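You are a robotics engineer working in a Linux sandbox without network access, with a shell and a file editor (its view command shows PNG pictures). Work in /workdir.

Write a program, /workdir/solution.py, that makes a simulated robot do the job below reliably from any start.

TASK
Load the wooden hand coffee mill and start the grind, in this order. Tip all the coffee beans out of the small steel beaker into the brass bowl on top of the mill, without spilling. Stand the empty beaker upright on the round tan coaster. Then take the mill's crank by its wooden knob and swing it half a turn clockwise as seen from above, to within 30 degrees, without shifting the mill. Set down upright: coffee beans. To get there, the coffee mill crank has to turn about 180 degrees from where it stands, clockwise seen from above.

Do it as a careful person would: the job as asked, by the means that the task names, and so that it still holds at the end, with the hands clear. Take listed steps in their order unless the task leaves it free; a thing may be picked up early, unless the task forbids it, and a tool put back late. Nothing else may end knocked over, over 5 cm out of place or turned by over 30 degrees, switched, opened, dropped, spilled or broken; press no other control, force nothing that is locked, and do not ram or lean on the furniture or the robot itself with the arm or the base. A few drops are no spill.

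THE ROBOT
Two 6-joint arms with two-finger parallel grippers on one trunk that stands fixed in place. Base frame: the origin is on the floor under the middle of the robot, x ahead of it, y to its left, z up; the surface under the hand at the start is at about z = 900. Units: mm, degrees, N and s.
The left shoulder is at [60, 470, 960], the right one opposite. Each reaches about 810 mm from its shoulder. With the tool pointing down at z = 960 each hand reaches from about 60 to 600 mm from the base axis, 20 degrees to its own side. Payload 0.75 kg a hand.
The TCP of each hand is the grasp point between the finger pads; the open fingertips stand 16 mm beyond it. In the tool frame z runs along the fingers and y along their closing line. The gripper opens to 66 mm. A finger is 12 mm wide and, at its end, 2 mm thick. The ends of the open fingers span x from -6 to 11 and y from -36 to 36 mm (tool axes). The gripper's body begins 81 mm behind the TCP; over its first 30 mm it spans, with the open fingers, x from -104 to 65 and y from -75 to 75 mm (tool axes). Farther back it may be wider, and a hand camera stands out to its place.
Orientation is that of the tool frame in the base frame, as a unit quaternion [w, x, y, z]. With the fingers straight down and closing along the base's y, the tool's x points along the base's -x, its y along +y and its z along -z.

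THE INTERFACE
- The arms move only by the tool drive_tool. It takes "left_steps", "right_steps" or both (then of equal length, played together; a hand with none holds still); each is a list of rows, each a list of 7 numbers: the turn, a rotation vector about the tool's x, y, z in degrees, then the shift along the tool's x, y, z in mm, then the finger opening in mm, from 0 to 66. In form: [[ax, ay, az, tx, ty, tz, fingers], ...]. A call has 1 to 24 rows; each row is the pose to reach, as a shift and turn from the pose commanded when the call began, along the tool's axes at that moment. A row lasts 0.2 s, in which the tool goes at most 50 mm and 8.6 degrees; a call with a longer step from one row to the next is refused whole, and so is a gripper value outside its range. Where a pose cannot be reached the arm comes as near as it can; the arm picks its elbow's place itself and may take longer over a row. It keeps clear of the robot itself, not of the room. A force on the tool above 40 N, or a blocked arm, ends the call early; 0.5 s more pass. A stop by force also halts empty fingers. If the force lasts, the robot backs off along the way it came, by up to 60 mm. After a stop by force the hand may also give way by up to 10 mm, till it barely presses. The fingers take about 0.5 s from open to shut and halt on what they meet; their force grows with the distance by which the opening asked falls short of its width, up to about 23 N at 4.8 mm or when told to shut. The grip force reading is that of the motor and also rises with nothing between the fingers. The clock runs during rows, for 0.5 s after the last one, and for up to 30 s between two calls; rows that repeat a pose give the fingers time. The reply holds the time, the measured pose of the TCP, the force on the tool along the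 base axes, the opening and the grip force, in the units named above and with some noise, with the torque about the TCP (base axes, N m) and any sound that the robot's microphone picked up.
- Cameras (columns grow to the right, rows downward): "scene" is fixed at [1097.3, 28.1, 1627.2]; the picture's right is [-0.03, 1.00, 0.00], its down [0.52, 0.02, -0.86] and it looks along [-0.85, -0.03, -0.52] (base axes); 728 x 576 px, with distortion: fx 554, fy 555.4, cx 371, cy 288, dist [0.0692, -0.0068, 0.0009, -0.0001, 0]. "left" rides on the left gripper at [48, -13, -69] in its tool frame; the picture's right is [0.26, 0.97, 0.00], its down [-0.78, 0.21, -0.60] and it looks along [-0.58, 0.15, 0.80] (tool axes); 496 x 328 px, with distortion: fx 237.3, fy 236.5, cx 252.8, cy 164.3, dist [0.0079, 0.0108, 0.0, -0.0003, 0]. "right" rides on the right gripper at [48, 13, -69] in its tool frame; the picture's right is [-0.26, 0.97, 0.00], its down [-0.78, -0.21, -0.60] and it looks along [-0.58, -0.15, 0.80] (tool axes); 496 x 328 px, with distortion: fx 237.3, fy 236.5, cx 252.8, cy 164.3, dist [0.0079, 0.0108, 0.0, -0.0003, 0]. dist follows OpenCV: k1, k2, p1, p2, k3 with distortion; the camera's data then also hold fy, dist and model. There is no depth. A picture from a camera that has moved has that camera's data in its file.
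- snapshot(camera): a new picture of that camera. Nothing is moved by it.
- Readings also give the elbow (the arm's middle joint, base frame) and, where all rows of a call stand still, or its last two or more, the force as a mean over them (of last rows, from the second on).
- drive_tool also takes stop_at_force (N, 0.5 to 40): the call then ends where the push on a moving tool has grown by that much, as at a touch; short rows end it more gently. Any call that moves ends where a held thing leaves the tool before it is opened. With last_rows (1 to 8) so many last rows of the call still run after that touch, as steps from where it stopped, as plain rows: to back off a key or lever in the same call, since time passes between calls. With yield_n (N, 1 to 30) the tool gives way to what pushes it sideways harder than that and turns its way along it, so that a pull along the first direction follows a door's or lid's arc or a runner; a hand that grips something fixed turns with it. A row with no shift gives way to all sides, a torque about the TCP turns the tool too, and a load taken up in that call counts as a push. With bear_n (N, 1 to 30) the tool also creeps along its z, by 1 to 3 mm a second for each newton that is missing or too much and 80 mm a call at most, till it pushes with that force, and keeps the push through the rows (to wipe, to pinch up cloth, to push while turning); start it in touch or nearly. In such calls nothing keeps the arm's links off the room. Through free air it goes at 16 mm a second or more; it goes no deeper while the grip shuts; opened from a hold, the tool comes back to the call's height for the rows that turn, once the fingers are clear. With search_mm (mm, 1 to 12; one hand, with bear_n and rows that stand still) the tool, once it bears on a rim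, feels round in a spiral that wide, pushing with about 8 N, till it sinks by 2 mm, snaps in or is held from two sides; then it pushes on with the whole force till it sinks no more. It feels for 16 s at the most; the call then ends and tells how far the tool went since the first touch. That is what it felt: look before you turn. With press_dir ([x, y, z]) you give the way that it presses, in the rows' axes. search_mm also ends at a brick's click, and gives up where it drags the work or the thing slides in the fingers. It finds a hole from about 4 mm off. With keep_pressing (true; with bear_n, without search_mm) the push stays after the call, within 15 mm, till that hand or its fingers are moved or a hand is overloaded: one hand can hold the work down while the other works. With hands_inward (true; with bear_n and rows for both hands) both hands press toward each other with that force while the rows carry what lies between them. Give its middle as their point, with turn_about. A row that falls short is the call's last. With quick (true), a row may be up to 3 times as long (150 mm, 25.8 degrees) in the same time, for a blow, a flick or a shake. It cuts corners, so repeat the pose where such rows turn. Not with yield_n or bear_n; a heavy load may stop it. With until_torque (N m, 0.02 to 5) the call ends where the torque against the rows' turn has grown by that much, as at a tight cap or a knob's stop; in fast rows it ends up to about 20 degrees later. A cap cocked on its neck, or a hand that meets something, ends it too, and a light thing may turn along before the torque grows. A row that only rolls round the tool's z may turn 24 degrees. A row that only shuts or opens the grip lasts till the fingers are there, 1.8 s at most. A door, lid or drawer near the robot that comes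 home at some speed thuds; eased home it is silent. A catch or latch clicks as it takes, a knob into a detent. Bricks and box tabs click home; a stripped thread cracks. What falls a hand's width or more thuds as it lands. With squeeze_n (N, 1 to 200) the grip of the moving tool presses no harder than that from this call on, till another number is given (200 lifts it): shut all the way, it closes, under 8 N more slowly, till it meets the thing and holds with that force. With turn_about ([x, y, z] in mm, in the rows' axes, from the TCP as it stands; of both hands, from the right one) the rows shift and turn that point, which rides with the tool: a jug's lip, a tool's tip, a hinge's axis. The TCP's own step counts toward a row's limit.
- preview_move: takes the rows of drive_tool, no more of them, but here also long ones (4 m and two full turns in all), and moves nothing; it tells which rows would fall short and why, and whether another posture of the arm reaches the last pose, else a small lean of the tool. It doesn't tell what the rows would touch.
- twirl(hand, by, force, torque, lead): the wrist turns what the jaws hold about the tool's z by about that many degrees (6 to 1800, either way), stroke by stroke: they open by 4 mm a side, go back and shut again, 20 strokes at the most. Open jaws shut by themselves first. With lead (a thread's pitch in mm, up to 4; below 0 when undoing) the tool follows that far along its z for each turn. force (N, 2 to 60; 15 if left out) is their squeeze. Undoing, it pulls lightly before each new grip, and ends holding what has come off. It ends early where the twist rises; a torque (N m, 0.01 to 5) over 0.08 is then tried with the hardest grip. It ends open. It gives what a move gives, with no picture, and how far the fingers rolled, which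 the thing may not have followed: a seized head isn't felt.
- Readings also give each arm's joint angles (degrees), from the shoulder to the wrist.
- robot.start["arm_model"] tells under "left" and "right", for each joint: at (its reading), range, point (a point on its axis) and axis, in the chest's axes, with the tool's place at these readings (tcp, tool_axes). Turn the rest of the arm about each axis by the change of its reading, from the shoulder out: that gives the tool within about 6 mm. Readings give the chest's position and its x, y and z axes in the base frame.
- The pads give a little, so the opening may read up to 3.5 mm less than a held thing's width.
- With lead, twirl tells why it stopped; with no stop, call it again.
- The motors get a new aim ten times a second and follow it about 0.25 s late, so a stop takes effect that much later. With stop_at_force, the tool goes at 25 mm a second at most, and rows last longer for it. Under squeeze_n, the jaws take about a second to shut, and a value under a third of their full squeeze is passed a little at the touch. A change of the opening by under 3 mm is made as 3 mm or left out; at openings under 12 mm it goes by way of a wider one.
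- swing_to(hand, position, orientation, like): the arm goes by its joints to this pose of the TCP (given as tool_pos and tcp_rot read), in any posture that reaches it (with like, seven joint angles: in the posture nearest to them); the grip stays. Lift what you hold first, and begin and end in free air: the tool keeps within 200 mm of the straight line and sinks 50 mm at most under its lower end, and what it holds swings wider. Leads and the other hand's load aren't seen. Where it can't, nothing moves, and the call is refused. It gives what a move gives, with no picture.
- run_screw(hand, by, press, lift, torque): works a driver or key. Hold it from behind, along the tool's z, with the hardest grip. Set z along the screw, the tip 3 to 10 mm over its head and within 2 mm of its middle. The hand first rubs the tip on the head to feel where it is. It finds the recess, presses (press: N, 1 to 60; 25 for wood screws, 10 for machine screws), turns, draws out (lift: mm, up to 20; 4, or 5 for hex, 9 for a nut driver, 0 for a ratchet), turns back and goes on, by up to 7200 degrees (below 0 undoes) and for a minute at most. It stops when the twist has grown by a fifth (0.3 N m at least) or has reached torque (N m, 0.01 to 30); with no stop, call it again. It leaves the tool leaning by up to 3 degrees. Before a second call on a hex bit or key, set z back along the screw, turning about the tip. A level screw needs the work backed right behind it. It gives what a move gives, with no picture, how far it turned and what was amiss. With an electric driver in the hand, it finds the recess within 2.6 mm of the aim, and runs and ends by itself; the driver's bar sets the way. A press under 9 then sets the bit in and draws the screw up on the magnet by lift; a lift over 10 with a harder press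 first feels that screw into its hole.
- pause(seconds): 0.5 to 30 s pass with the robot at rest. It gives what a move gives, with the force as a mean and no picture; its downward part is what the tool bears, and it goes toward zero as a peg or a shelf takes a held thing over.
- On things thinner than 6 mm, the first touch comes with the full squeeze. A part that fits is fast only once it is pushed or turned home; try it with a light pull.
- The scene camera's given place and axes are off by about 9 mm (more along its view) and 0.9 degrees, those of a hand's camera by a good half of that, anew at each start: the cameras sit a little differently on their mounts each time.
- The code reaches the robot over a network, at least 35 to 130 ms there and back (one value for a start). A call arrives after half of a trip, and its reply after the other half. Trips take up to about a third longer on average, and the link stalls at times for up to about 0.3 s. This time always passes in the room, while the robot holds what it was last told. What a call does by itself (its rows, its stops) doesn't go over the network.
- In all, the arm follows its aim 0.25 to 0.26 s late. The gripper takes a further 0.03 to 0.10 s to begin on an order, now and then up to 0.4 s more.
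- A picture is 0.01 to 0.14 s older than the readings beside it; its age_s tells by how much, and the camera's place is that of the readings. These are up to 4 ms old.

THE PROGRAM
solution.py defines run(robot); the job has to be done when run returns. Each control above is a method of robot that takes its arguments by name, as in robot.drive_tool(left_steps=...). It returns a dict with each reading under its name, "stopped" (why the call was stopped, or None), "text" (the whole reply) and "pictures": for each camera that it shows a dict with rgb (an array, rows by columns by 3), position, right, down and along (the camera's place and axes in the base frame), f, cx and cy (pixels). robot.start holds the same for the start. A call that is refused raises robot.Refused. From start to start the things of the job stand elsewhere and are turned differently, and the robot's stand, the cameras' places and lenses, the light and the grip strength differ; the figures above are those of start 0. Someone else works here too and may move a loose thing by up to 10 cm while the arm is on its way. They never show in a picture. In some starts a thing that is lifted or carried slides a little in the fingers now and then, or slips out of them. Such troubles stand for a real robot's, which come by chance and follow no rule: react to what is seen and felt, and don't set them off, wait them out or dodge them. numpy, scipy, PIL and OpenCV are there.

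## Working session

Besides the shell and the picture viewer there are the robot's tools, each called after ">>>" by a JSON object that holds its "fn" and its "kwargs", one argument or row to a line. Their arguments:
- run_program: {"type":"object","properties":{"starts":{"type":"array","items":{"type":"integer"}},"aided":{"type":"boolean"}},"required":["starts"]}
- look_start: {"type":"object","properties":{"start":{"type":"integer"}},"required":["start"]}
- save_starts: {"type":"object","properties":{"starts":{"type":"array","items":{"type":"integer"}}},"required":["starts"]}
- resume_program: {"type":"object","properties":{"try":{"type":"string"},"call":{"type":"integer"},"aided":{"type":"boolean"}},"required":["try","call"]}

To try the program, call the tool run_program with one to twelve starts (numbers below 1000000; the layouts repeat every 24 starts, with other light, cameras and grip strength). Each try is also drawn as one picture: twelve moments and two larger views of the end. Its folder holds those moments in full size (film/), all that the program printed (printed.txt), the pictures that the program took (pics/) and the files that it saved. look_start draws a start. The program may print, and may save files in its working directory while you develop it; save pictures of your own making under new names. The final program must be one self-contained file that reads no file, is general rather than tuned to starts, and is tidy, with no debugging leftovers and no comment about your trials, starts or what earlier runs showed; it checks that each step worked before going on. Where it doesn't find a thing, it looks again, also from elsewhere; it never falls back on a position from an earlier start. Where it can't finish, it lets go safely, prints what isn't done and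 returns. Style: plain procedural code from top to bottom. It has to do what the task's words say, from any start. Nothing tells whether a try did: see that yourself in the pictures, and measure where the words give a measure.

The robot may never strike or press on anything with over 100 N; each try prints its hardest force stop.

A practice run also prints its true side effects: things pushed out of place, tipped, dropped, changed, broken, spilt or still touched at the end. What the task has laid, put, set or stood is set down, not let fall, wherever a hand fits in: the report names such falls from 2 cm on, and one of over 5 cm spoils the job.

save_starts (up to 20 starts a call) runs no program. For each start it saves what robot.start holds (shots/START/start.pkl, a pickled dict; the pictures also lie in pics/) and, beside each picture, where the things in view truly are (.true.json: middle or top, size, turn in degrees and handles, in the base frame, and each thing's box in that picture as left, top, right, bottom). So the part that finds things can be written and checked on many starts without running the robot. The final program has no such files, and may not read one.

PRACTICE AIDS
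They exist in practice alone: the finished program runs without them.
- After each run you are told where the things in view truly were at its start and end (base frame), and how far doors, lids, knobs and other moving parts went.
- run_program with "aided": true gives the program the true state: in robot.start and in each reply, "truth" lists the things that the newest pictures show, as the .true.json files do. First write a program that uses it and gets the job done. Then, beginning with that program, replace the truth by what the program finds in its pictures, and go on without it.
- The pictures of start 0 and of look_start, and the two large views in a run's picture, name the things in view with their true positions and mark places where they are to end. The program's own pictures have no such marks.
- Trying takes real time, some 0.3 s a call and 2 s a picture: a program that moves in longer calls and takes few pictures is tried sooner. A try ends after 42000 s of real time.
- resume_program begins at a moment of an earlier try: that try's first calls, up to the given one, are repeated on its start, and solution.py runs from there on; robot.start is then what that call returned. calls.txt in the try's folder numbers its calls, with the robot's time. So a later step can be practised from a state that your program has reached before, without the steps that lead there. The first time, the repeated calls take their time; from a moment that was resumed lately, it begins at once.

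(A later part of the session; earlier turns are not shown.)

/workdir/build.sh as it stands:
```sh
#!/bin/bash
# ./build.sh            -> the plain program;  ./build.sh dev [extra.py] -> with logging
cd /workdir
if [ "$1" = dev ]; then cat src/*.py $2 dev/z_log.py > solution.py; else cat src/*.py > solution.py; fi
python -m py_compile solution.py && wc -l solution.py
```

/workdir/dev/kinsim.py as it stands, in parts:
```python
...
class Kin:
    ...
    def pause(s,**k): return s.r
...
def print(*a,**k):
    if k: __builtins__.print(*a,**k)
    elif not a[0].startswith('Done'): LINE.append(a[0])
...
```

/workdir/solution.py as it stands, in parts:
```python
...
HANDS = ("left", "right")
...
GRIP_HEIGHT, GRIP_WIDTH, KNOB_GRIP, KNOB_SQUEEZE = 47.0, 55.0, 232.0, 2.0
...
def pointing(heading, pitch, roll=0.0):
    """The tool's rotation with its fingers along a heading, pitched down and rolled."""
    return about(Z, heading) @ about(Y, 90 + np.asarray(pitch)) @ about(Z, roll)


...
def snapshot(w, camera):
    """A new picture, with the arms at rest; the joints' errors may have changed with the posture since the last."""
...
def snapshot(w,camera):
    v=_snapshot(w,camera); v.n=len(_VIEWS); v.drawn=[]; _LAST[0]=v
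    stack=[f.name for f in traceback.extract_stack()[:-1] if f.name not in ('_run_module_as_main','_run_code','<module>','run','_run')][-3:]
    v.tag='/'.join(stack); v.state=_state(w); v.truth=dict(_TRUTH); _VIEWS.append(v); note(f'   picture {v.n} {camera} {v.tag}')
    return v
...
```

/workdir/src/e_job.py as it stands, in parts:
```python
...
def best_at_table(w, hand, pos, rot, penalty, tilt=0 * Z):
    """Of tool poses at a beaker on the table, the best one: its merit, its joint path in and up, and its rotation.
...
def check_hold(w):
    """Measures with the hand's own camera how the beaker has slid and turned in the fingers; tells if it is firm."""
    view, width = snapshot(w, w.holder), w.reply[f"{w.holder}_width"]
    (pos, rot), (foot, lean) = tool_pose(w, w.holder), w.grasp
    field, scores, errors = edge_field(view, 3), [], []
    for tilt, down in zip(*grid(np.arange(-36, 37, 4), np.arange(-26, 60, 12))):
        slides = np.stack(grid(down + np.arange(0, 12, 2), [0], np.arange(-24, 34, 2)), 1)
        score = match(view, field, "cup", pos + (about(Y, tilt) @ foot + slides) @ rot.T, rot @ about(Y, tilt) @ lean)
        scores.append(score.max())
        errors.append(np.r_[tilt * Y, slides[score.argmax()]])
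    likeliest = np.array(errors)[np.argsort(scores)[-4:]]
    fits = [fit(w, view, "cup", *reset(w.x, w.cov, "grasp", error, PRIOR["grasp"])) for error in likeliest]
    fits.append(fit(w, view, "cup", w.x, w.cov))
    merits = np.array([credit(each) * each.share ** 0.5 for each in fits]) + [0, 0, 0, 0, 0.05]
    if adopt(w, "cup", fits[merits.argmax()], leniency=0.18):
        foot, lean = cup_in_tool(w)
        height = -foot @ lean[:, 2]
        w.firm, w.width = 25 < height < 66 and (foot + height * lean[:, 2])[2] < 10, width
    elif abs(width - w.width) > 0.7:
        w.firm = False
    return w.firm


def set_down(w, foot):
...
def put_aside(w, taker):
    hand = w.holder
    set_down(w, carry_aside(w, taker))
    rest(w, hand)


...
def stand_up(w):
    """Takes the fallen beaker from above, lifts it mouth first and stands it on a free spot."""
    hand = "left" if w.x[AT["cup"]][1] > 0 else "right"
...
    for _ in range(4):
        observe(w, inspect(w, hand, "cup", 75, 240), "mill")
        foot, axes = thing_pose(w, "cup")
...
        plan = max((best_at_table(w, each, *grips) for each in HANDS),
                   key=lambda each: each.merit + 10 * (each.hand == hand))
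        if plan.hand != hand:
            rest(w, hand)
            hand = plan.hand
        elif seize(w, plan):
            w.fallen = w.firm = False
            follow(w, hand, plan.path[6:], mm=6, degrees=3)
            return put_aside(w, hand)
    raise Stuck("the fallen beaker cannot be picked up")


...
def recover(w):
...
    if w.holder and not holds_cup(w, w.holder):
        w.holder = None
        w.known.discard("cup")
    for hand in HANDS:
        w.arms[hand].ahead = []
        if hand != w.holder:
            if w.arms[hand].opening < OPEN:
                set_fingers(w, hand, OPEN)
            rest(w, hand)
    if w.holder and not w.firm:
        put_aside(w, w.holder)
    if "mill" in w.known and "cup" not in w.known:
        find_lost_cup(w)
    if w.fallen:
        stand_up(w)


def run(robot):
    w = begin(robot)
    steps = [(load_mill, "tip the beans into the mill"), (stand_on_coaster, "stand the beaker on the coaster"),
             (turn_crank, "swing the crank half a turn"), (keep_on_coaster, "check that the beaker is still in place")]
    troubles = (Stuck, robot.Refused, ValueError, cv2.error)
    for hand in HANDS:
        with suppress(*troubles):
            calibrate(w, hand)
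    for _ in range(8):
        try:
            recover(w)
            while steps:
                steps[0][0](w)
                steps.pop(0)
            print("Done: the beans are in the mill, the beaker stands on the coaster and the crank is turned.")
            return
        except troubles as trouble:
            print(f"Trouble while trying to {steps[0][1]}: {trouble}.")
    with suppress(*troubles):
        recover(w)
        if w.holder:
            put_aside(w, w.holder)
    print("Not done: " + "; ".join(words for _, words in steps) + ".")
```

```bash
cd /workdir && python dev/sum.py 29 | cut -c1-600; W=200 ./lg 29 105 'set_fingers|stopped|sound|adopt cup|set_down|stand_up/follow|put_aside' | cut -c1-175 | head -120
```

```text
1 n474 grips0 strokes0 g29.0 w 54.4 53.2 54.8 52.9 52.4 51.4 54.8 56.1 54.8 54.3 55.9 54.4 | Fcup.25#9s:find Fcup.33#10r:find_lost_cup Fcup.23#11r:find_lost_cup Fcup.16#12l:find_lost_cup Fcup.24#13l:find_lost_cup Fcup.17#14l:find_lost_cup Fcup.33#15r:find_lost_cup Fcup.32#16r:find_lost_cup Fcup.20#17l:find_lost_cup Fcup.18#18l:find_lost_cup Fcup.22#19l:find_lost_cup Mcup106#20s:find Fcup.27#42s:find Fcup.33#43r:find_lost_cup
3 n484 grips0 strokes0 g33.3 w 54.9 53.8 51.7 51.0 55.5 54.6 53.3 52.8 54.6 54.1 55.4 54.7 55.4 | Mmill22#3l:inspect_mill Emill23#3l:inspect_mill Fcup.18#8s:find Fcup.33#9r:find_lost_cup Fcup.22#10r:find_lost_cup Fcup.27#11l:find_lost_cup Fcup.30#12l:find_lost_cup Fcup.26#13l:find_lost_cup Fcup.33#14r:find_lost_cup Fcup.28#15r:find_lost_cup Fcup.25#16l:find_lost_cup Fcup.17#17l:find_lost_cup Fcup.24#18l:find_lost_cup Mcup119#19s:find
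12 n450 grips0 strokes0 g27.6 w 54.7 54.0 54.7 54.0 54.7 | Fcup.30#9s:find Fcup.36#10r:find_lost_cup Fcup.32#11r:find_lost_cup Fcup.20#12l:find_lost_cup Fcup.34#13l:find_lost_cup Fcup.24#14l:find_lost_cup Fcup.33#15r:find_lost_cup Fcup.00#16r:find_lost_cup Fcup.26#17l:find_lost_cup Fcup.20#18l:find_lost_cup Fcup.28#19l:find_lost_cup Mcup205#20s:find Fcup.30#40s:find Fcup.36#41r:find_lost_cup
105 n798 grips0 strokes0 g33.3 w 54.4 53.6 54.4 56.6 54.4 53.6 54.4 53.6 52.9 52.2 51.4 54.0 53.3 | Fcup.25#9s:find Fcup.33#10r:find_lost_cup Fcup.22#11r:find_lost_cup Fcup.32#12l:find_lost_cup Fcup.34#13l:find_lost_cup Fcup.33#14l:find_lost_cup Fcup.20#15r:find_lost_cup Fcup.27#16r:find_lost_cup Fcup.29#17l:find_lost_cup Fcup.30#18l:find_lost_cup Fcup.26#19l:find_lost_cup Mcup75#20s:find STOP95:left Fcup.24#24s:find
 adopt cup q0.84 sh1.00 su1 at [ 494.3 -230.3 899.9] moved [ 494.3 -230.3 -0.1] err [ 2.3 -1.3 -0.6] tilt 0/0 
 adopt cup q0.78 sh1.00 su3 at [ 498.1 -226.2 899.9] moved [-2. -2. 0.1] err [ 6.1 2.8 -0.6] tilt 0/0 
 adopt cup q0.79 sh0.82 su1 at [ 497.4 -227. 900.1] moved [-0.7 -0.9 0.2] err [ 5.4 2. -0.4] tilt 0/0 
 adopt cup q0.77 sh0.81 su0 at [ 497.3 -227.1 900.1] moved [-0.1 -0. -0. ] err [ 5.3 1.9 -0.4] tilt 0/0 
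25 t33.6 pick_cup/seize/set_fingers r n4 pos[ 499.4 -235.1 942.8] q[ 28 10 127 0 -22 1] w54.4 g33.0
 adopt cup q0.80 sh0.84 su0 at [ 497.1 -227.9 951.4] moved [ 0.4 0.1 -0.1] err [ 4.5 2.3 -0.1] tilt 1/1 [ 0.1 0. -0.2 -0.1 0.1 0.5]
36 t62.2 load_mill/lay/set_fingers r n4 pos[ 364.5 -218.9 931.3] q[ 36 2 116 9 46 160] w65.9 g0.1
 adopt cup q0.86 sh1.00 su0 at [ 396.8 -179.4 926. ] moved [-58. 47.7 -0.1] err [ 4.6 0.6 -0.5] tilt 87/87 
 adopt cup q0.64 sh1.00 su2 at [ 397.5 -178.6 926.4] moved [0.7 0.8 0.4] err [ 5.3 1.3 -0.1] tilt 87/87 
 adopt cup q0.81 sh0.85 su0 at [ 397.4 -179. 926.4] moved [-0.1 -0.4 0.1] err [ 5.2 0.9 -0. ] tilt 87/87 
 adopt cup q0.82 sh0.85 su0 at [ 397.4 -178.9 926.4] moved [0. 0.1 0. ] err [ 5.2 1. -0. ] tilt 87/87 
94 t138.6 stand_up/seize/set_fingers r n4 pos[ 365.7 -221.5 928.8] q[ 35 0 119 13 40 155] w54.4 g33.4
95 t142.2 recover/stand_up r n13 pos[ 365.3 -222.5 985.5] q[ 40 15 85 -2 90 168] w0.0 g25.2 stopped=stopped in row 13 (right hand): the held thing left the tool; the commanded
96 t144.0 recover/set_fingers r n4 pos[ 365.7 -222.8 985.5] q[ 40 15 85 -2 90 168] w65.9 g0.0
 adopt cup q0.80 sh1.00 su1 at [ 379.3 -203.7 925.9] moved [-18.1 -24.9 -0.6] err [ 4.9 1.3 -0.6] tilt 87/87 
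 adopt cup q0.60 sh1.00 su2 at [ 379.8 -203.2 926.2] moved [0.5 0.6 0.4] err [ 5.3 1.9 -0.2] tilt 87/87 
 adopt cup q0.86 sh0.86 su0 at [ 379.8 -203.3 926.3] moved [-0. -0.1 0. ] err [ 5.3 1.8 -0.2] tilt 87/87 
 adopt cup q0.77 sh0.87 su0 at [ 379.8 -203.4 926.3] moved [ 0. -0.1 0. ] err [ 5.4 1.7 -0.2] tilt 87/87 
155 t220.9 stand_up/seize/set_fingers r n4 pos[ 348.2 -244.9 928.4] q[ 34 -5 125 13 39 153] w54.4 g32.7
157 t233.0 put_aside/carry_aside/travel r n24 pos[ 365.4 -260.6 1004.3] q[ 48 13 89 -25 96 147] w56.6 g33.4
158 t238.4 put_aside/carry_aside/travel r n24 pos[ 392.4 -233.2 1002.7] q[ 60 18 98 -58 91 120] w56.6 g33.1
 picture 39 right put_aside/carry_aside/check_hold
 adopt cup q0.43 sh0.68 su0 at [ 373.7 -204.3 939.5] moved [-20.7 19.9 -13.6] err [-19.2 23.2 -17.1] tilt 28/69 [ 0.2 27.6 -0.8 20.1 0.8 2.4]
161 t242.0 put_aside/set_down/glide r n6 pos[ 390.5 -231.6 1002.3] q[ 63 29 101 -78 105 133] w56.6 g32.8
162 t243.1 set_down/shift/glide r n2 pos[ 390. -231. 989.5] q[ 64 30 102 -77 104 135] w56.6 g32.7
163 t244.1 set_down/shift/glide r n2 pos[ 389.9 -230.5 978.2] q[ 64 32 102 -77 104 137] w56.6 g32.8
164 t245.3 set_down/shift/glide r n2 pos[ 389.9 -230.7 975.4] q[ 64 32 102 -77 104 137] w56.6 g33.1
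165 t246.3 set_down/shift/glide r n2 pos[ 389.7 -230.6 971.4] q[ 64 33 102 -77 104 138] w56.6 g32.9
166 t247.4 set_down/shift/glide r n2 pos[ 389.4 -230.8 968.2] q[ 64 33 102 -77 104 138] w56.6 g33.3
167 t248.4 set_down/shift/glide r n2 pos[ 389.4 -230.8 968.2] q[ 64 33 102 -77 104 138] w56.6 g32.7
168 t249.4 set_down/shift/glide r n2 pos[ 389.4 -230.8 968.2] q[ 64 33 102 -77 104 138] w56.6 g32.8
169 t250.5 set_down/shift/glide r n2 pos[ 389.4 -230.9 968.2] q[ 64 33 102 -77 104 138] w56.6 g33.4
170 t251.5 set_down/shift/glide r n2 pos[ 389.4 -231. 968. ] q[ 64 33 102 -77 104 138] w56.6 g33.5
171 t253.3 put_aside/set_down/set_fingers r n4 pos[ 389.5 -231. 968.2] q[ 64 33 102 -77 104 138] w65.9 g0.0
172 t256.3 set_down/shift/glide r n12 pos[ 339.8 -183.5 965. ] q[ 72 37 95 -71 111 137] w65.9 g0.0
 adopt cup q0.93 sh1.00 su1 at [ 445.2 -268.9 926.1] moved [ 94. -44.8 0.1] err [ 6.2 3. -0.3] tilt 87/87 
 adopt cup q0.77 sh1.00 su1 at [ 445.3 -268.8 926.3] moved [0.1 0.2 0.1] err [ 6.3 3.2 -0.2] tilt 87/87 
 adopt cup q0.67 sh0.80 su2 at [ 445.5 -268.8 926.2] moved [ 0.2 -0.1 -0.1] err [ 6.4 3. -0.3] tilt 87/87 
 adopt cup q0.76 sh0.82 su1 at [ 445.5 -268.9 926.2] moved [ 0. -0.1 -0. ] err [ 6.4 2.9 -0.3] tilt 87/87 
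279 t389.9 stand_up/seize/set_fingers r n4 pos[ 408.6 -246.5 931.4] q[ 44 15 99 -25 69 -82] w54.4 g33.0
281 t402.0 put_aside/carry_aside/travel r n24 pos[ 381.4 -250.2 1012.1] q[ 14 8 100 42 82 -113] w54.4 g33.0
282 t405.9 put_aside/carry_aside/travel r n16 pos[ 392.2 -278.4 1006.9] q[ 2 2 122 71 71 -118] w54.0 g32.2
 picture 68 right put_aside/carry_aside/check_hold
 adopt cup q0.82 sh1.00 su1 at [ 396.1 -271.8 959.3] moved [0.1 4.1 5. ] err [ 7.7 0.4 -1.3] tilt 3/2 [-0.1 -3.1 0.2 -5.1 0. -0.9]
285 t408.6 put_aside/set_down/glide r n1 pos[ 391.9 -281. 1004.3] q[ 3 1 121 68 70 -115] w53.6 g30.6
286 t409.6 set_down/shift/glide r n2 pos[ 392.8 -279.4 993.1] q[ 3 2 122 69 69 -118] w53.6 g30.9
287 t410.6 set_down/shift/glide r n2 pos[ 392.6 -279.2 981.6] q[ 3 4 123 70 68 -120] w53.6 g30.9
288 t411.6 set_down/shift/glide r n2 pos[ 392.6 -279.2 970.1] q[ 3 5 124 71 67 -122] w53.6 g29.7
289 t412.6 set_down/shift/glide r n2 pos[ 391.3 -279.4 958.8] q[ 3 6 125 71 66 -125] w53.6 g31.1
290 t413.8 set_down/shift/glide r n2 pos[ 393.1 -279.5 953.6] q[ 3 7 125 72 66 -126] w53.6 g30.7
291 t414.8 set_down/shift/glide r n2 pos[ 393.7 -279.4 950.5] q[ 3 8 125 72 66 -126] w53.6 g31.1
292 t415.8 set_down/shift/glide r n2 pos[ 394. -279.3 948.2] q[ 3 8 125 72 66 -127] w53.6 g30.9
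293 t416.8 set_down/shift/glide r n2 pos[ 394.2 -279.2 947.9] q[ 3 8 125 73 66 -127] w53.6 g30.6
294 t417.8 set_down/shift/glide r n2 pos[ 395. -279.2 948. ] q[ 3 8 125 73 66 -127] w53.6 g30.9
295 t418.9 set_down/shift/glide r n2 pos[ 393.9 -279.7 947.6] q[ 3 8 125 73 66 -127] w53.6 g31.1
296 t421.1 put_aside/set_down/set_fingers r n4 pos[ 393.4 -280. 947.3] q[ 3 8 125 73 66 -127] w65.9 g0.1
297 t424.1 set_down/shift/glide r n12 pos[ 385.4 -340. 979.1] q[ -8 3 124 64 76 -124] w65.9 g0.0
 adopt cup q0.86 sh1.00 su1 at [ 397.5 -275.4 899.9] moved [ 0.9 -0.1 -0.1] err [ 7.5 1.6 -0.6] tilt 0/0 
 adopt cup q0.89 sh0.86 su1 at [ 397.1 -275.3 900. ] moved [-0.4 0.2 0. ] err [ 7.1 1.7 -0.5] tilt 0/0 
 adopt cup q0.87 sh0.83 su0 at [ 397.1 -275.2 900. ] moved [-0. 0. 0.] err [ 7.1 1.8 -0.5] tilt 0/0 
312 t443.6 pick_cup/seize/set_fingers r n4 pos[ 395. -284.6 950.4] q[ 56 22 107 -61 89 133] w54.4 g33.4
 adopt cup q0.79 sh0.84 su1 at [ 396.9 -273.9 954.6] moved [0.1 1.5 0. ] err [ 8.3 1.1 -0.9] tilt 1/1 [-0.3 -0.5 0.8 0.6 0.2 -1.4]
 adopt cup q0.84 sh0.84 su1 at [ 514.1 -154.3 1148.5] moved [-0.5 -0.7 1.2] err [ 8.2 -0.5 -0. ] tilt 3/3 [-0.2 -3.3 0.4 0.8 0.3 -4.8]
 adopt cup q0.81 sh0.76 su1 at [ 571.5 -117.4 1025.9] moved [-0.8 -1.5 0.7] err [ 7.3 0.1 -0.7] tilt 4/4 [-0.2 -4.9 0.3 1.4 0.3 -7.8]
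 adopt cup q0.80 sh0.76 su0 at [ 571.8 -117.3 1026.2] moved [-0. 0. -0.] err [ 7.6 -0.8 -0.4] tilt 4/4 [-0.2 -4.9 0.4 1.5 0.3 -7.8]
 adopt cup q0.81 sh0.71 su1 at [ 514.9 -158.9 1026.5] moved [-0.7 -0.6 0.5] err [ 7. -0.3 -0.2] tilt 6/6 [ -0.2 -6.7 0.5 2.1 0.4 -10.1]
 picture 77 right put_aside/carry_aside/check_hold
 adopt cup q0.86 sh0.71 su0 at [ 394.4 -176.1 954.5] moved [-0. 0. 0.] err [5.5 2.4 1. ] tilt 1/1 [ -0.3 -6.7 0.5 2. 0.4 -10.1]
337 t475.9 put_aside/set_down/glide r n2 pos[ 400.9 -171.9 991.6] q[ 41 -5 128 7 -1 -5] w51.4 g30.1
338 t477.6 set_down/shift/glide r n4 pos[ 402.3 -174.6 982.2] q[ 41 -4 130 7 -4 -6] w51.4 g29.7
339 t479.0 set_down/shift/glide r n4 pos[ 403.2 -174. 969.3] q[ 41 -2 130 5 -7 -3] w51.4 g30.0
340 t480.4 set_down/shift/glide r n4 pos[ 402.4 -173.9 958. ] q[ 41 0 132 5 -9 -3] w51.4 g30.4
341 t481.7 set_down/shift/glide r n3 pos[ 402.7 -174. 946.9] q[ 41 1 132 2 -12 -1] w51.4 g29.7
342 t482.7 set_down/shift/glide r n2 pos[ 403.3 -174.3 945.7] q[ 41 1 133 2 -12 0] w51.4 g30.0
343 t483.7 set_down/shift/glide r n2 pos[ 402.9 -174.8 940.6] q[ 41 2 133 2 -13 0] w51.4 g29.7
344 t484.7 set_down/shift/glide r n2 pos[ 403.8 -173.9 940.1] q[ 41 2 133 2 -14 0] w51.4 g30.2
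345 t485.7 set_down/shift/glide r n2 pos[ 404.6 -173.6 940. ] q[ 41 3 133 2 -14 0] w51.4 g30.2
346 t486.7 set_down/shift/glide r n2 pos[ 402.6 -174.7 940.4] q[ 41 2 133 4 -13 -2] w51.4 g30.0
347 t488.8 put_aside/set_down/set_fingers r n4 pos[ 402.6 -174.9 940.5] q[ 41 2 133 5 -13 -2] w65.9 g0.2
348 t491.9 set_down/shift/glide r n12 pos[ 356.1 -213. 970.9] q[ 41 -13 142 6 -6 -4] w65.9 g0.1
 adopt cup q0.88 sh1.00 su1 at [ 394.5 -174.8 900. ] moved [ 0.2 -0.7 -0. ] err [ 7.5 1.2 -0.5] tilt 0/0 
 adopt cup q0.80 sh0.81 su2 at [ 393.6 -174.5 900.1] moved [-0.2 -0.4 0.1] err [ 6.6 1.5 -0.4] tilt 0/0 
 adopt cup q0.84 sh0.83 su0 at [ 393.6 -174.6 900.2] moved [-0. -0.1 0. ] err [ 6.6 1.4 -0.3] tilt 0/0 
362 t513.2 pick_cup/seize/set_fingers r n4 pos[ 395.6 -179.9 944.2] q[ 41 2 138 1 -26 1] w54.0 g32.5
 adopt cup q0.83 sh0.82 su0 at [ 390.5 -174. 952. ] moved [ 0.4 1. -0. ] err [6.4 1. 0.5] tilt 0/0 [-0. -0.7 0.1 -0.1 0.4 0.3]
 adopt cup q0.79 sh0.82 su1 at [ 466.4 -187.5 986.8] moved [-0.9 -0.2 0.6] err [6.9 1.2 0. ] tilt 7/7 [-0.2 -2.5 0.5 0.3 0.4 -2.2]
 adopt cup q0.88 sh0.82 su0 at [ 572.7 -117.3 1025.6] moved [-0.1 -0.7 0.8] err [6.3 1.8 0.1] tilt 3/3 [-0.1 -4.2 0.2 0.4 0.4 -4.4]
 adopt cup q0.87 sh0.93 su1 at [ 572. -115.6 1025.7] moved [-1.4 1.4 -1. ] err [ 4.8 2.6 -0.8] tilt 3/3 [-0.1 -4. 0.2 0.4 0.4 -4.3]
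 adopt cup q0.83 sh0.82 su0 at [ 573.5 -118.5 1056.8] moved [ 0. -0.1 -0. ] err [ 6.2 1.4 -1.1] tilt 45/45 [-0.1 -4.1 0.2 0.4 0.4 -4.3]
 adopt cup q0.73 sh1.00 su1 at [ 573.4 -117.6 1056.7] moved [ 0. 0.8 -0.6] err [ 5.1 1.3 -1.2] tilt 45/45 [-0.1 -4.1 0.2 0.3 0.4 -4.3]
 adopt cup q0.80 sh0.82 su0 at [ 566.3 -101.4 1081.1] moved [ 0. -0. -0.] err [ 6.1 1.2 -0.4] tilt 70/70 [-0.1 -4.1 0.2 0.3 0.4 -4.3]
 adopt cup q0.81 sh0.83 su3 at [ 566.4 -100.7 1081.3] moved [0.1 0.5 0. ] err [ 6.2 1.9 -1.3] tilt 70/70 [-0.1 -4. 0.2 0.3 0.4 -4.3]
 adopt cup q0.80 sh0.82 su0 at [ 562.8 -97.8 1092.5] moved [ 0. -0.1 -0. ] err [ 5.8 1.7 -0.4] tilt 82/82 [-0.1 -4. 0.2 0.3 0.4 -4.3]
 adopt cup q0.79 sh0.82 su0 at [ 560.3 -91.9 1106.7] moved [-0. -0. -0.] err [ 6. 1.9 -1.2] tilt 94/94 [-0.1 -4.1 0.2 0.3 0.4 -4.4]
 adopt cup q0.77 sh0.82 su0 at [ 555.6 -83.3 1125.1] moved [-0. 0. 0.] err [ 5.2 1.8 -0.8] tilt 108/108 [-0.1 -4. 0.2 0.3 0.4 -4.4]
 adopt cup q0.79 sh0.82 su0 at [ 545.7 -61.5 1144.9] moved [-0. -0. -0.] err [ 5.6 1.5 -0.3] tilt 130/130 [-0.1 -4. 0.2 0.3 0.4 -4.4]
 adopt cup q0.71 sh1.00 su0 at [ 573.7 -118.7 1057.9] moved [ 0.5 -1. -0. ] err [ 6.1 1.1 -2. ] tilt 45/45 [-0.1 -4. 0.2 0.3 0.4 -4.4]
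412 t604.1 stand_on_coaster/lay/set_fingers r n4 pos[331.4 -94.4 928.7] q[ 59 38 61 -12 101 -36] w65.9 g0.1
 adopt cup q0.75 sh0.76 su1 at [225.6 -20.6 926.1] moved [-125.7 154.2 0. ] err [-21. 74.7 3.6] tilt 87/91 
 adopt cup q0.62 sh1.00 su0 at [313.5 292.6 926. ] moved [ 87.9 313.2 -0.1] err [-17.9 389.6 3.5] tilt 87/91 
 adopt cup q0.60 sh1.00 su2 at [313.4 295.9 925.9] moved [-0.1 3.3 -0.1] err [-18. 392.4 3.5] tilt 87/91 
 adopt cup q0.60 sh1.00 su1 at [230.2 369.2 925.6] moved [-83.2 73.3 -0.4] err [-61.5 421.9 3.1] tilt 87/91 
 adopt cup q0.76 sh0.63 su0 at [322.5 -17.4 926. ] moved [ 92.3 -386.7 0.4] err [-8.9 78.7 3.5] tilt 87/91 
 adopt cup q0.77 sh0.63 su0 at [322.5 -16. 926. ] moved [0. 1.5 0. ] err [-8.9 80.2 3.5] tilt 87/91 
 adopt cup q0.61 sh0.81 su0 at [218.2 18. 926. ] moved [-104.4 34. 0. ] err [-68.8 155.4 3.5] tilt 87/91 
 adopt cup q0.77 sh0.63 su0 at [323.2 -14.8 926. ] moved [105. -32.8 -0. ] err [-8.2 81.3 3.5] tilt 87/91 
 adopt cup q0.59 sh0.80 su0 at [220.3 17.2 926.1] moved [-102.8 32. 0.1] err [-66.4 154.5 3.6] tilt 87/91 
 adopt cup q0.61 sh1.00 su2 at [216.8 -32.1 925.8] moved [ -3.5 -49.2 -0.2] err [-29.7 63.8 3.3] tilt 87/91 
 adopt cup q0.77 sh0.63 su0 at [323.6 -14.2 926. ] moved [106.8 17.9 0.1] err [-7.8 81.6 3.5] tilt 87/91 
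 adopt cup q0.70 sh0.63 su1 at [302.2 100. 926.2] moved [-21.4 114.2 0.2] err [-29.2 195.4 3.7] tilt 87/91 
 adopt cup q0.63 sh1.00 su1 at [256.9 88.8 926.2] moved [-45.3 -11.1 0.1] err [-29.4 226.2 3.8] tilt 87/91 
 adopt cup q0.75 sh0.67 su0 at [323.6 -17.4 925.9] moved [ 66.7 -106.2 -0.3] err [-7.9 78.7 3.5] tilt 87/91 
 adopt cup q0.65 sh1.00 su0 at [226.6 -92.8 926. ] moved [-97. -75.4 0. ] err [-20. 3. 3.5] tilt 87/91 
 adopt cup q0.73 sh0.66 su0 at [322.7 -15.4 925.9] moved [96.1 77.3 -0. ] err [-8.7 80.6 3.5] tilt 87/91 
 adopt cup q0.62 sh0.85 su0 at [215.4 15.5 926. ] moved [-107.3 30.9 0.1] err [-72. 152.9 3.6] tilt 87/91 
 adopt cup q0.76 sh0.63 su0 at [322.6 -15. 926. ] moved [107.2 -30.5 -0.1] err [-8.8 81.2 3.5] tilt 87/91 
 adopt cup q0.77 sh0.63 su0 at [323. -14. 926.] moved [0.4 1. 0. ] err [-8.4 82.1 3.5] tilt 87/91 
 adopt cup q0.62 sh1.00 su0 at [229.7 -92.5 926. ] moved [-93.3 -78.5 0.1] err [-16.9 2.8 3.6] tilt 87/91 
 adopt cup q0.76 sh0.62 su0 at [322.9 -13.3 925.9] moved [93.2 79.3 -0.1] err [-8.5 82.6 3.4] tilt 87/91 
 adopt cup q0.59 sh0.94 su2 at [303.2 27.8 926.4] moved [-19.6 41.1 0.4] err [-28.2 123.5 3.9] tilt 87/91 
```

```bash
cd /workdir && python - <<'EOF'
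def sub(path, old, new, n=1):
    s=open(path).read()
    assert s.count(old)==n, (path, old, s.count(old))
    open(path,'w').write(s.replace(old,new))
E='src/e_job.py'
sub(E,'''    with suppress(*troubles):
        recover(w)
        if w.holder:
            put_aside(w, w.holder)
''','''    w.firm = False
    with suppress(*troubles):
        recover(w)
''')
sub(E,'''    """After a mishap: gets the free hands out of the way, and stands the beaker if it is loosely held or fallen."""''','''    """After a mishap: gets the free hands out of the way, and stands a loosely held or fallen beaker on the table."""''')
sub(E,'''        grips = foot + GRIP_HEIGHT * axes[:, 2], axes @ pointing(aside, pitch, roll), penalty, -35 * axes[:, 1]
        plan = max((best_at_table(w, each, *grips) for each in HANDS),
                   key=lambda each: each.merit + 10 * (each.hand == hand))
''','''        pos, rot = foot + GRIP_HEIGHT * axes[:, 2], axes @ pointing(aside, pitch, roll)
        plans = [best_at_table(w, each, pos, rot, penalty, -35 * axes[:, 1]) for each in HANDS]
        plan = max(plans, key=lambda each: each.merit + 10 * (each.hand == hand))
''')
sub(E,'''    """Takes the fallen beaker from above, lifts it mouth first and stands it on a free spot."""
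''','''    """Takes the fallen beaker from above, lifts it mouth first and stands it on a free spot.

    The hand leans toward the mouth, and more so if it is rolled over, to stay clear of the table once the beaker is up.
    """
''')
EOF
./build.sh; awk 'length>120{print FILENAME": "FNR}' solution.py; python -m pyflakes solution.py 2>&1 | head; diff /tmp/solution_027.py solution.py | grep -c '^[<>]'; sed -n '/^def find_lost_cup/,/^# ---.* the pour/p' solution.py; tail -42 solution.py
```

```text
1624 solution.py
python3.13: No module named pyflakes
162
def find_lost_cup(w):
    """Searches for the beaker as it would stand, and then as it would lie on its side."""
    w.fallen = False
    with suppress(Stuck):
        return find(w, "cup")
    w.fallen = True
    find(w, "cup")
    print("The beaker has fallen on its side" + ("." if w.emptied else "; beans may have been spilt."))


def stand_up(w):
    """Takes the fallen beaker from above, lifts it mouth first and stands it on a free spot.

    The hand leans toward the mouth, and more so if it is rolled over, to stay clear of the table once the beaker is up.
    """
    hand = "left" if w.x[AT["cup"]][1] > 0 else "right"
    aside, pitch, roll = grid([-10, 0, 10], [20, 27, 34, 41], [0, 180])
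    penalty = 0.5 * np.abs(aside) + np.where(roll, 3 * (43 - pitch), 0.3 * np.abs(pitch - 27))
    for _ in range(4):
        observe(w, inspect(w, hand, "cup", 75, 240), "mill")
        foot, axes = thing_pose(w, "cup")
        pos, rot = foot + GRIP_HEIGHT * axes[:, 2], axes @ pointing(aside, pitch, roll)
        plans = [best_at_table(w, each, pos, rot, penalty, -35 * axes[:, 1]) for each in HANDS]
        plan = max(plans, key=lambda each: each.merit + 10 * (each.hand == hand))
        if plan.hand != hand:
            rest(w, hand)
            hand = plan.hand
        elif seize(w, plan):
            w.fallen = w.firm = False
            follow(w, hand, plan.path[6:], mm=6, degrees=3)
            return put_aside(w, hand)
    raise Stuck("the fallen beaker cannot be picked up")


# ---------------------------------------------------------------- the pour

def recover(w):
    """After a mishap: gets the free hands out of the way, and stands a loosely held or fallen beaker on the table."""
    if w.holder and not holds_cup(w, w.holder):
        w.holder = None
        w.known.discard("cup")
    for hand in HANDS:
        w.arms[hand].ahead = []
        if hand != w.holder:
            if w.arms[hand].opening < OPEN:
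                set_fingers(w, hand, OPEN)
            rest(w, hand)
    if w.holder and not w.firm:
        put_aside(w, w.holder)
    if "mill" in w.known and "cup" not in w.known:
        find_lost_cup(w)
    if w.fallen:
        stand_up(w)


def run(robot):
    w = begin(robot)
    steps = [(load_mill, "tip the beans into the mill"), (stand_on_coaster, "stand the beaker on the coaster"),
             (turn_crank, "swing the crank half a turn"), (keep_on_coaster, "check that the beaker is still in place")]
    troubles = (Stuck, robot.Refused, ValueError, cv2.error)
    for hand in HANDS:
        with suppress(*troubles):
            calibrate(w, hand)
    for _ in range(8):
        try:
            recover(w)
            while steps:
                steps[0][0](w)
                steps.pop(0)
            print("Done: the beans are in the mill, the beaker stands on the coaster and the crank is turned.")
            return
        except troubles as trouble:
            print(f"Trouble while trying to {steps[0][1]}: {trouble}.")
    w.firm = False
    with suppress(*troubles):
        recover(w)
    print("Not done: " + "; ".join(words for _, words in steps) + ".")
```

>>> {"fn": "run_program", "kwargs": {
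  "starts": [122,105]
}}

```text
start 122: the program ran to its end; ended at 250 s after 160 calls; force stops 0; side effects: none; picture: runs/030_start122/film.png
truly, at the start (base frame, mm): coffee bean cup middle [400.0, -291.0, 943.0], turned 157.0 degrees; coffee mill middle [466.0, -110.0, 992.0], turned 63.0 degrees; coaster middle [418.0, 123.0, 903.0], turned 155.0 degrees; coffee mill crank middle [516.0, -89.0, 1113.0], turned to 40.0 degrees (shut 0.0, open 360.0); egg cup middle [330.0, -596.0, 924.0], turned 90.0 degrees; water jug middle [581.0, -392.0, 975.0], turned -100.0 degrees; kitchen scale tare button middle [569.0, 345.0, 919.0], slid to -0.0 (shut 0.0, open 2.0); wooden spoon middle [560.0, -640.0, 908.0], turned -87.0 degrees; kitchen scale middle [655.0, 400.0, 909.0], turned -90.0 degrees
truly, at the end (base frame, mm): coffee bean cup middle [416.0, 126.0, 950.0], turned -142.0 degrees; coffee mill middle [466.0, -110.0, 992.0], turned 63.0 degrees; coaster middle [418.0, 123.0, 904.0], turned 155.0 degrees; coffee mill crank middle [418.0, -135.0, 1114.0], turned to 214.7 degrees (shut 0.0, open 360.0); egg cup middle [330.0, -596.0, 924.0], turned 90.0 degrees; water jug middle [581.0, -392.0, 975.0], turned -100.0 degrees; kitchen scale tare button middle [569.0, 345.0, 919.0], slid to -0.0 (shut 0.0, open 2.0); wooden spoon middle [560.0, -640.0, 908.0], turned -87.0 degrees; kitchen scale middle [655.0, 400.0, 909.0], turned -90.0 degrees
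truly, parts that move: coffee mill crank turns from 0 (shut) to 360 (open) degrees: 40 at the start, 40 to 214.7 on the way, 214.7 at the end; kitchen scale tare button slides from 0 (shut) to 2 (open) mm: -0 at the start, -0 to -0 on the way, -0 at the end; soda maker button slides from 0 (shut) to 12 (open) mm: -0 at the start, -0 to -0 on the way, -0 at the end
Done: the beans are in the mill, the beaker stands on the coaster and the crank is turned.

start 105: the program ran to its end; ended at 363 s after 226 calls; force stops 0; side effects: none; picture: runs/030_start105/film.png
truly, at the start (base frame, mm): coffee bean cup middle [492.0, -229.0, 943.0], turned 179.0 degrees; coffee mill middle [503.0, 7.0, 992.0], turned 71.0 degrees; coaster middle [500.0, 177.0, 903.0], turned 128.0 degrees; coffee mill crank middle [550.0, 35.0, 1113.0], turned to 40.0 degrees (shut 0.0, open 360.0); egg cup middle [380.0, -518.0, 924.0], turned 90.0 degrees; kitchen scale tare button middle [619.0, 445.0, 919.0], slid to -0.0 (shut 0.0, open 2.0); wooden spoon middle [610.0, -540.0, 908.0], turned -87.0 degrees; water jug middle [631.0, -292.0, 975.0], turned -100.0 degrees
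truly, at the end (base frame, mm): coffee bean cup middle [499.0, 177.0, 950.0], turned -176.0 degrees; coffee mill middle [503.0, 7.0, 992.0], turned 71.0 degrees; coaster middle [500.0, 177.0, 904.0], turned 128.0 degrees; coffee mill crank middle [457.0, -22.0, 1114.0], turned to 219.1 degrees (shut 0.0, open 360.0); egg cup middle [380.0, -518.0, 924.0], turned 90.0 degrees; kitchen scale tare button middle [619.0, 445.0, 919.0], slid to -0.0 (shut 0.0, open 2.0); wooden spoon middle [610.0, -540.0, 908.0], turned -87.0 degrees; water jug middle [631.0, -292.0, 975.0], turned -100.0 degrees
truly, parts that move: coffee mill crank turns from 0 (shut) to 360 (open) degrees: 40 at the start, 40 to 219.1 on the way, 219.1 at the end; kitchen scale tare button slides from 0 (shut) to 2 (open) mm: -0 at the start, -0 to -0 on the way, -0 at the end; soda maker button slides from 0 (shut) to 12 (open) mm: -0 at the start, -0 to -0 on the way, -0 at the end
Done: the beans are in the mill, the beaker stands on the coaster and the crank is turned.
```

```bash
cd /workdir && cp solution.py /tmp/solution_030.py && cat > dev/x_resume.py <<'EOF'

# ---- resume shim
_begin0=begin
def begin(robot):
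    start=dict(robot.pause(seconds=0.6))
    print({h:start[h+'_tool_pos'] for h in HANDS})
    start['pictures']={h:robot.snapshot(camera=h)['pictures'][h] for h in HANDS}
    robot.start=start
    return _begin0(robot)
EOF
./build.sh dev dev/x_resume.py; sed -n 28,36p runs/027_start122/calls.txt; grep -n snapshot runs/024_start105/calls.txt | wc -l; ls runs/024_start105/pics | grep scene.png; awk 'NR>85 && NR<135' runs/024_start105/calls.txt | tr '\n' ';'
```

```text
1696 solution.py
28 37.6 s drive_tool
29 38.3 s swing_to
30 40.1 s drive_tool
31 41.1 s swing_to
32 43.3 s swing_to
33 44.4 s pause
34 44.5 s snapshot
35 46.4 s swing_to
36 47.5 s pause
103
000_scene.png
002_scene.png
004_scene.png
006_scene.png
134_scene.png
180_scene.png
225_scene.png
270_scene.png
314_scene.png
358_scene.png
402_scene.png
86 131.1 s drive_tool;87 133.5 s drive_tool;88 136.5 s drive_tool;89 137.7 s swing_to;90 140.8 s swing_to;91 142.9 s swing_to;92 144.1 s pause;93 144.2 s snapshot;94 147.6 s swing_to;95 148.8 s swing_to;96 150.0 s pause;97 150.2 s snapshot;98 152.0 s drive_tool;99 153.2 s pause;100 153.3 s snapshot;101 155.7 s drive_tool;102 157.3 s drive_tool;103 158.7 s drive_tool;104 161.2 s drive_tool;105 163.1 s drive_tool;106 164.4 s swing_to;107 167.1 s swing_to;108 168.3 s pause;109 168.4 s snapshot;110 170.2 s swing_to;111 171.4 s pause;112 171.5 s snapshot;113 173.1 s swing_to;114 175.0 s swing_to;115 176.2 s pause;116 176.3 s snapshot;117 178.2 s swing_to;118 179.8 s swing_to;119 181.0 s pause;120 181.1 s snapshot;121 182.8 s swing_to;122 184.3 s swing_to;123 185.5 s pause;124 185.7 s snapshot;125 187.3 s swing_to;126 189.6 s swing_to;127 190.8 s pause;128 190.9 s snapshot;129 193.2 s swing_to;130 194.7 s swing_to;131 195.9 s pause;132 196.0 s snapshot;133 197.5 s swing_to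;134 199.4 s swing_to;
```

>>> {"fn": "resume_program", "kwargs": {
  "try": "027_start122",
  "call": 33
}}

```text
start 122: the program ran to its end; ended at 440 s after 275 calls; force stops 0; side effects: none; picture: runs/031_start122/film.png
truly, at the start (base frame, mm): coffee bean cup middle [400.0, -291.0, 943.0], turned 157.0 degrees; coffee mill middle [466.0, -110.0, 992.0], turned 63.0 degrees; coaster middle [418.0, 123.0, 903.0], turned 155.0 degrees; coffee mill crank middle [516.0, -89.0, 1113.0], turned to 40.0 degrees (shut 0.0, open 360.0); egg cup middle [330.0, -596.0, 924.0], turned 90.0 degrees; water jug middle [581.0, -392.0, 975.0], turned -100.0 degrees; kitchen scale tare button middle [569.0, 345.0, 919.0], slid to -0.0 (shut 0.0, open 2.0); wooden spoon middle [560.0, -640.0, 908.0], turned -87.0 degrees; kitchen scale middle [655.0, 400.0, 909.0], turned -90.0 degrees
truly, at the end (base frame, mm): coffee bean cup middle [418.0, 127.0, 950.0], turned 164.0 degrees; coffee mill middle [466.0, -110.0, 992.0], turned 63.0 degrees; coaster middle [418.0, 123.0, 904.0], turned 155.0 degrees; coffee mill crank middle [417.0, -135.0, 1114.0], turned to 215.7 degrees (shut 0.0, open 360.0); egg cup middle [330.0, -596.0, 924.0], turned 90.0 degrees; water jug middle [581.0, -392.0, 975.0], turned -100.0 degrees; kitchen scale tare button middle [569.0, 345.0, 919.0], slid to -0.0 (shut 0.0, open 2.0); wooden spoon middle [560.0, -640.0, 908.0], turned -87.0 degrees; kitchen scale middle [655.0, 400.0, 909.0], turned -90.0 degrees
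truly, parts that move: coffee mill crank turns from 0 (shut) to 360 (open) degrees: 40 at the start, 40 to 215.7 on the way, 215.7 at the end; kitchen scale tare button slides from 0 (shut) to 2 (open) mm: -0 at the start, -0 to -0 on the way, -0 at the end; soda maker button slides from 0 (shut) to 12 (open) mm: -0 at the start, -0 to -0 on the way, -0 at the end
{'left': [297.7, 463.7, 1160.9], 'right': [307.6, -469.6, 1160.4]}
Trouble while trying to tip the beans into the mill: the cup is nowhere to be seen.
The beaker has fallen on its side; beans may have been spilt.
Done: the beans are in the mill, the beaker stands on the coaster and the crank is turned.
```

View /workdir/runs/031_start122/film.png

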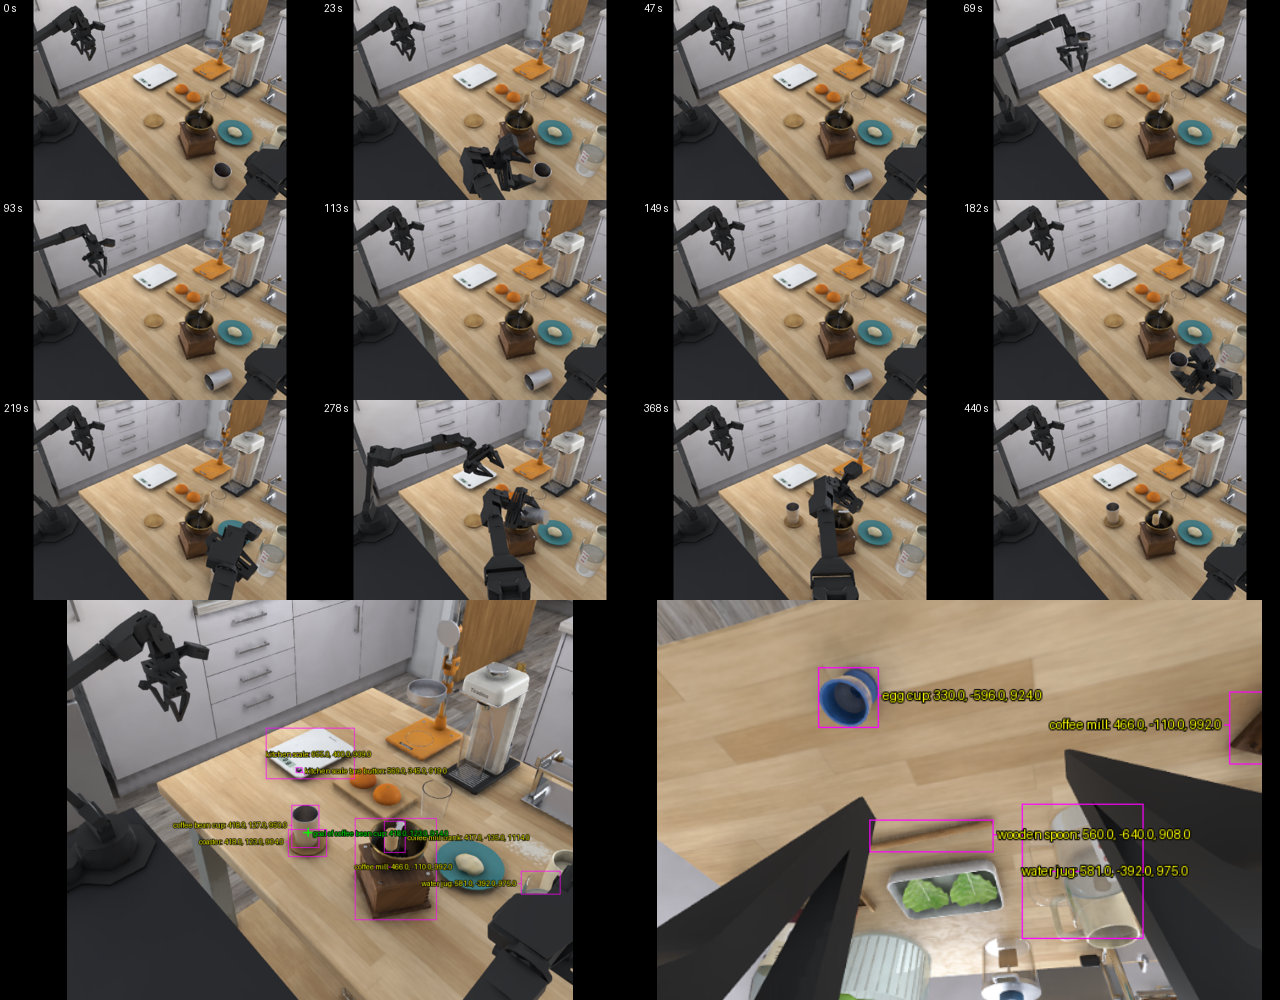

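>>> {"fn": "resume_program", "kwargs": {
  "try": "024_start105",
  "call": 108
}}

```text
start 105: the program ran to its end; ended at 830 s after 497 calls; force stops 0; side effects: bean cup tipped; bean cup was dropped, not set down; picture: runs/032_start105/film.png
truly, at the start (base frame, mm): coffee bean cup middle [492.0, -229.0, 943.0], turned 179.0 degrees; coffee mill middle [503.0, 7.0, 992.0], turned 71.0 degrees; coaster middle [500.0, 177.0, 903.0], turned 128.0 degrees; coffee mill crank middle [550.0, 35.0, 1113.0], turned to 40.0 degrees (shut 0.0, open 360.0); egg cup middle [380.0, -518.0, 924.0], turned 90.0 degrees; kitchen scale tare button middle [619.0, 445.0, 919.0], slid to -0.0 (shut 0.0, open 2.0); wooden spoon middle [610.0, -540.0, 908.0], turned -87.0 degrees; water jug middle [631.0, -292.0, 975.0], turned -100.0 degrees
truly, at the end (base frame, mm): coffee mill middle [503.0, 7.0, 992.0], turned 71.0 degrees; coaster middle [500.0, 177.0, 903.0], turned 128.0 degrees; coffee mill crank middle [550.0, 35.0, 1113.0], turned to 40.0 degrees (shut 0.0, open 360.0); egg cup middle [380.0, -518.0, 924.0], turned 90.0 degrees; kitchen scale tare button middle [619.0, 445.0, 919.0], slid to -0.0 (shut 0.0, open 2.0); wooden spoon middle [610.0, -540.0, 908.0], turned -87.0 degrees; water jug middle [631.0, -292.0, 975.0], turned -100.0 degrees
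truly, parts that move: coffee mill crank turns from 0 (shut) to 360 (open) degrees: 40 at the start, 40 to 40 on the way, 40 at the end; kitchen scale tare button slides from 0 (shut) to 2 (open) mm: -0 at the start, -0 to -0 on the way, -0 at the end
{'left': [292.3, 463.9, 1161.6], 'right': [292.3, -471.7, 1163.7]}
Trouble while trying to tip the beans into the mill: the cup is nowhere to be seen.
The beaker has fallen on its side; beans may have been spilt.
Trouble while trying to tip the beans into the mill: the fallen beaker cannot be picked up.
Trouble while trying to tip the beans into the mill: the fallen beaker cannot be picked up.
Trouble while trying to tip the beans into the mill: the cup cannot be made out.
Trouble while trying to tip the beans into the mill: the beaker is out of the left hand's reach.
Trouble while trying to tip the beans into the mill: the cup cannot be made out.
Trouble while trying to tip the beans into the mill: the cup cannot be made out.
Trouble while trying to tip the beans into the mill: the cup cannot be made out.
Not done: tip the beans into the mill; stand the beaker on the coaster; swing the crank half a turn; check that the beaker is still in place.
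```

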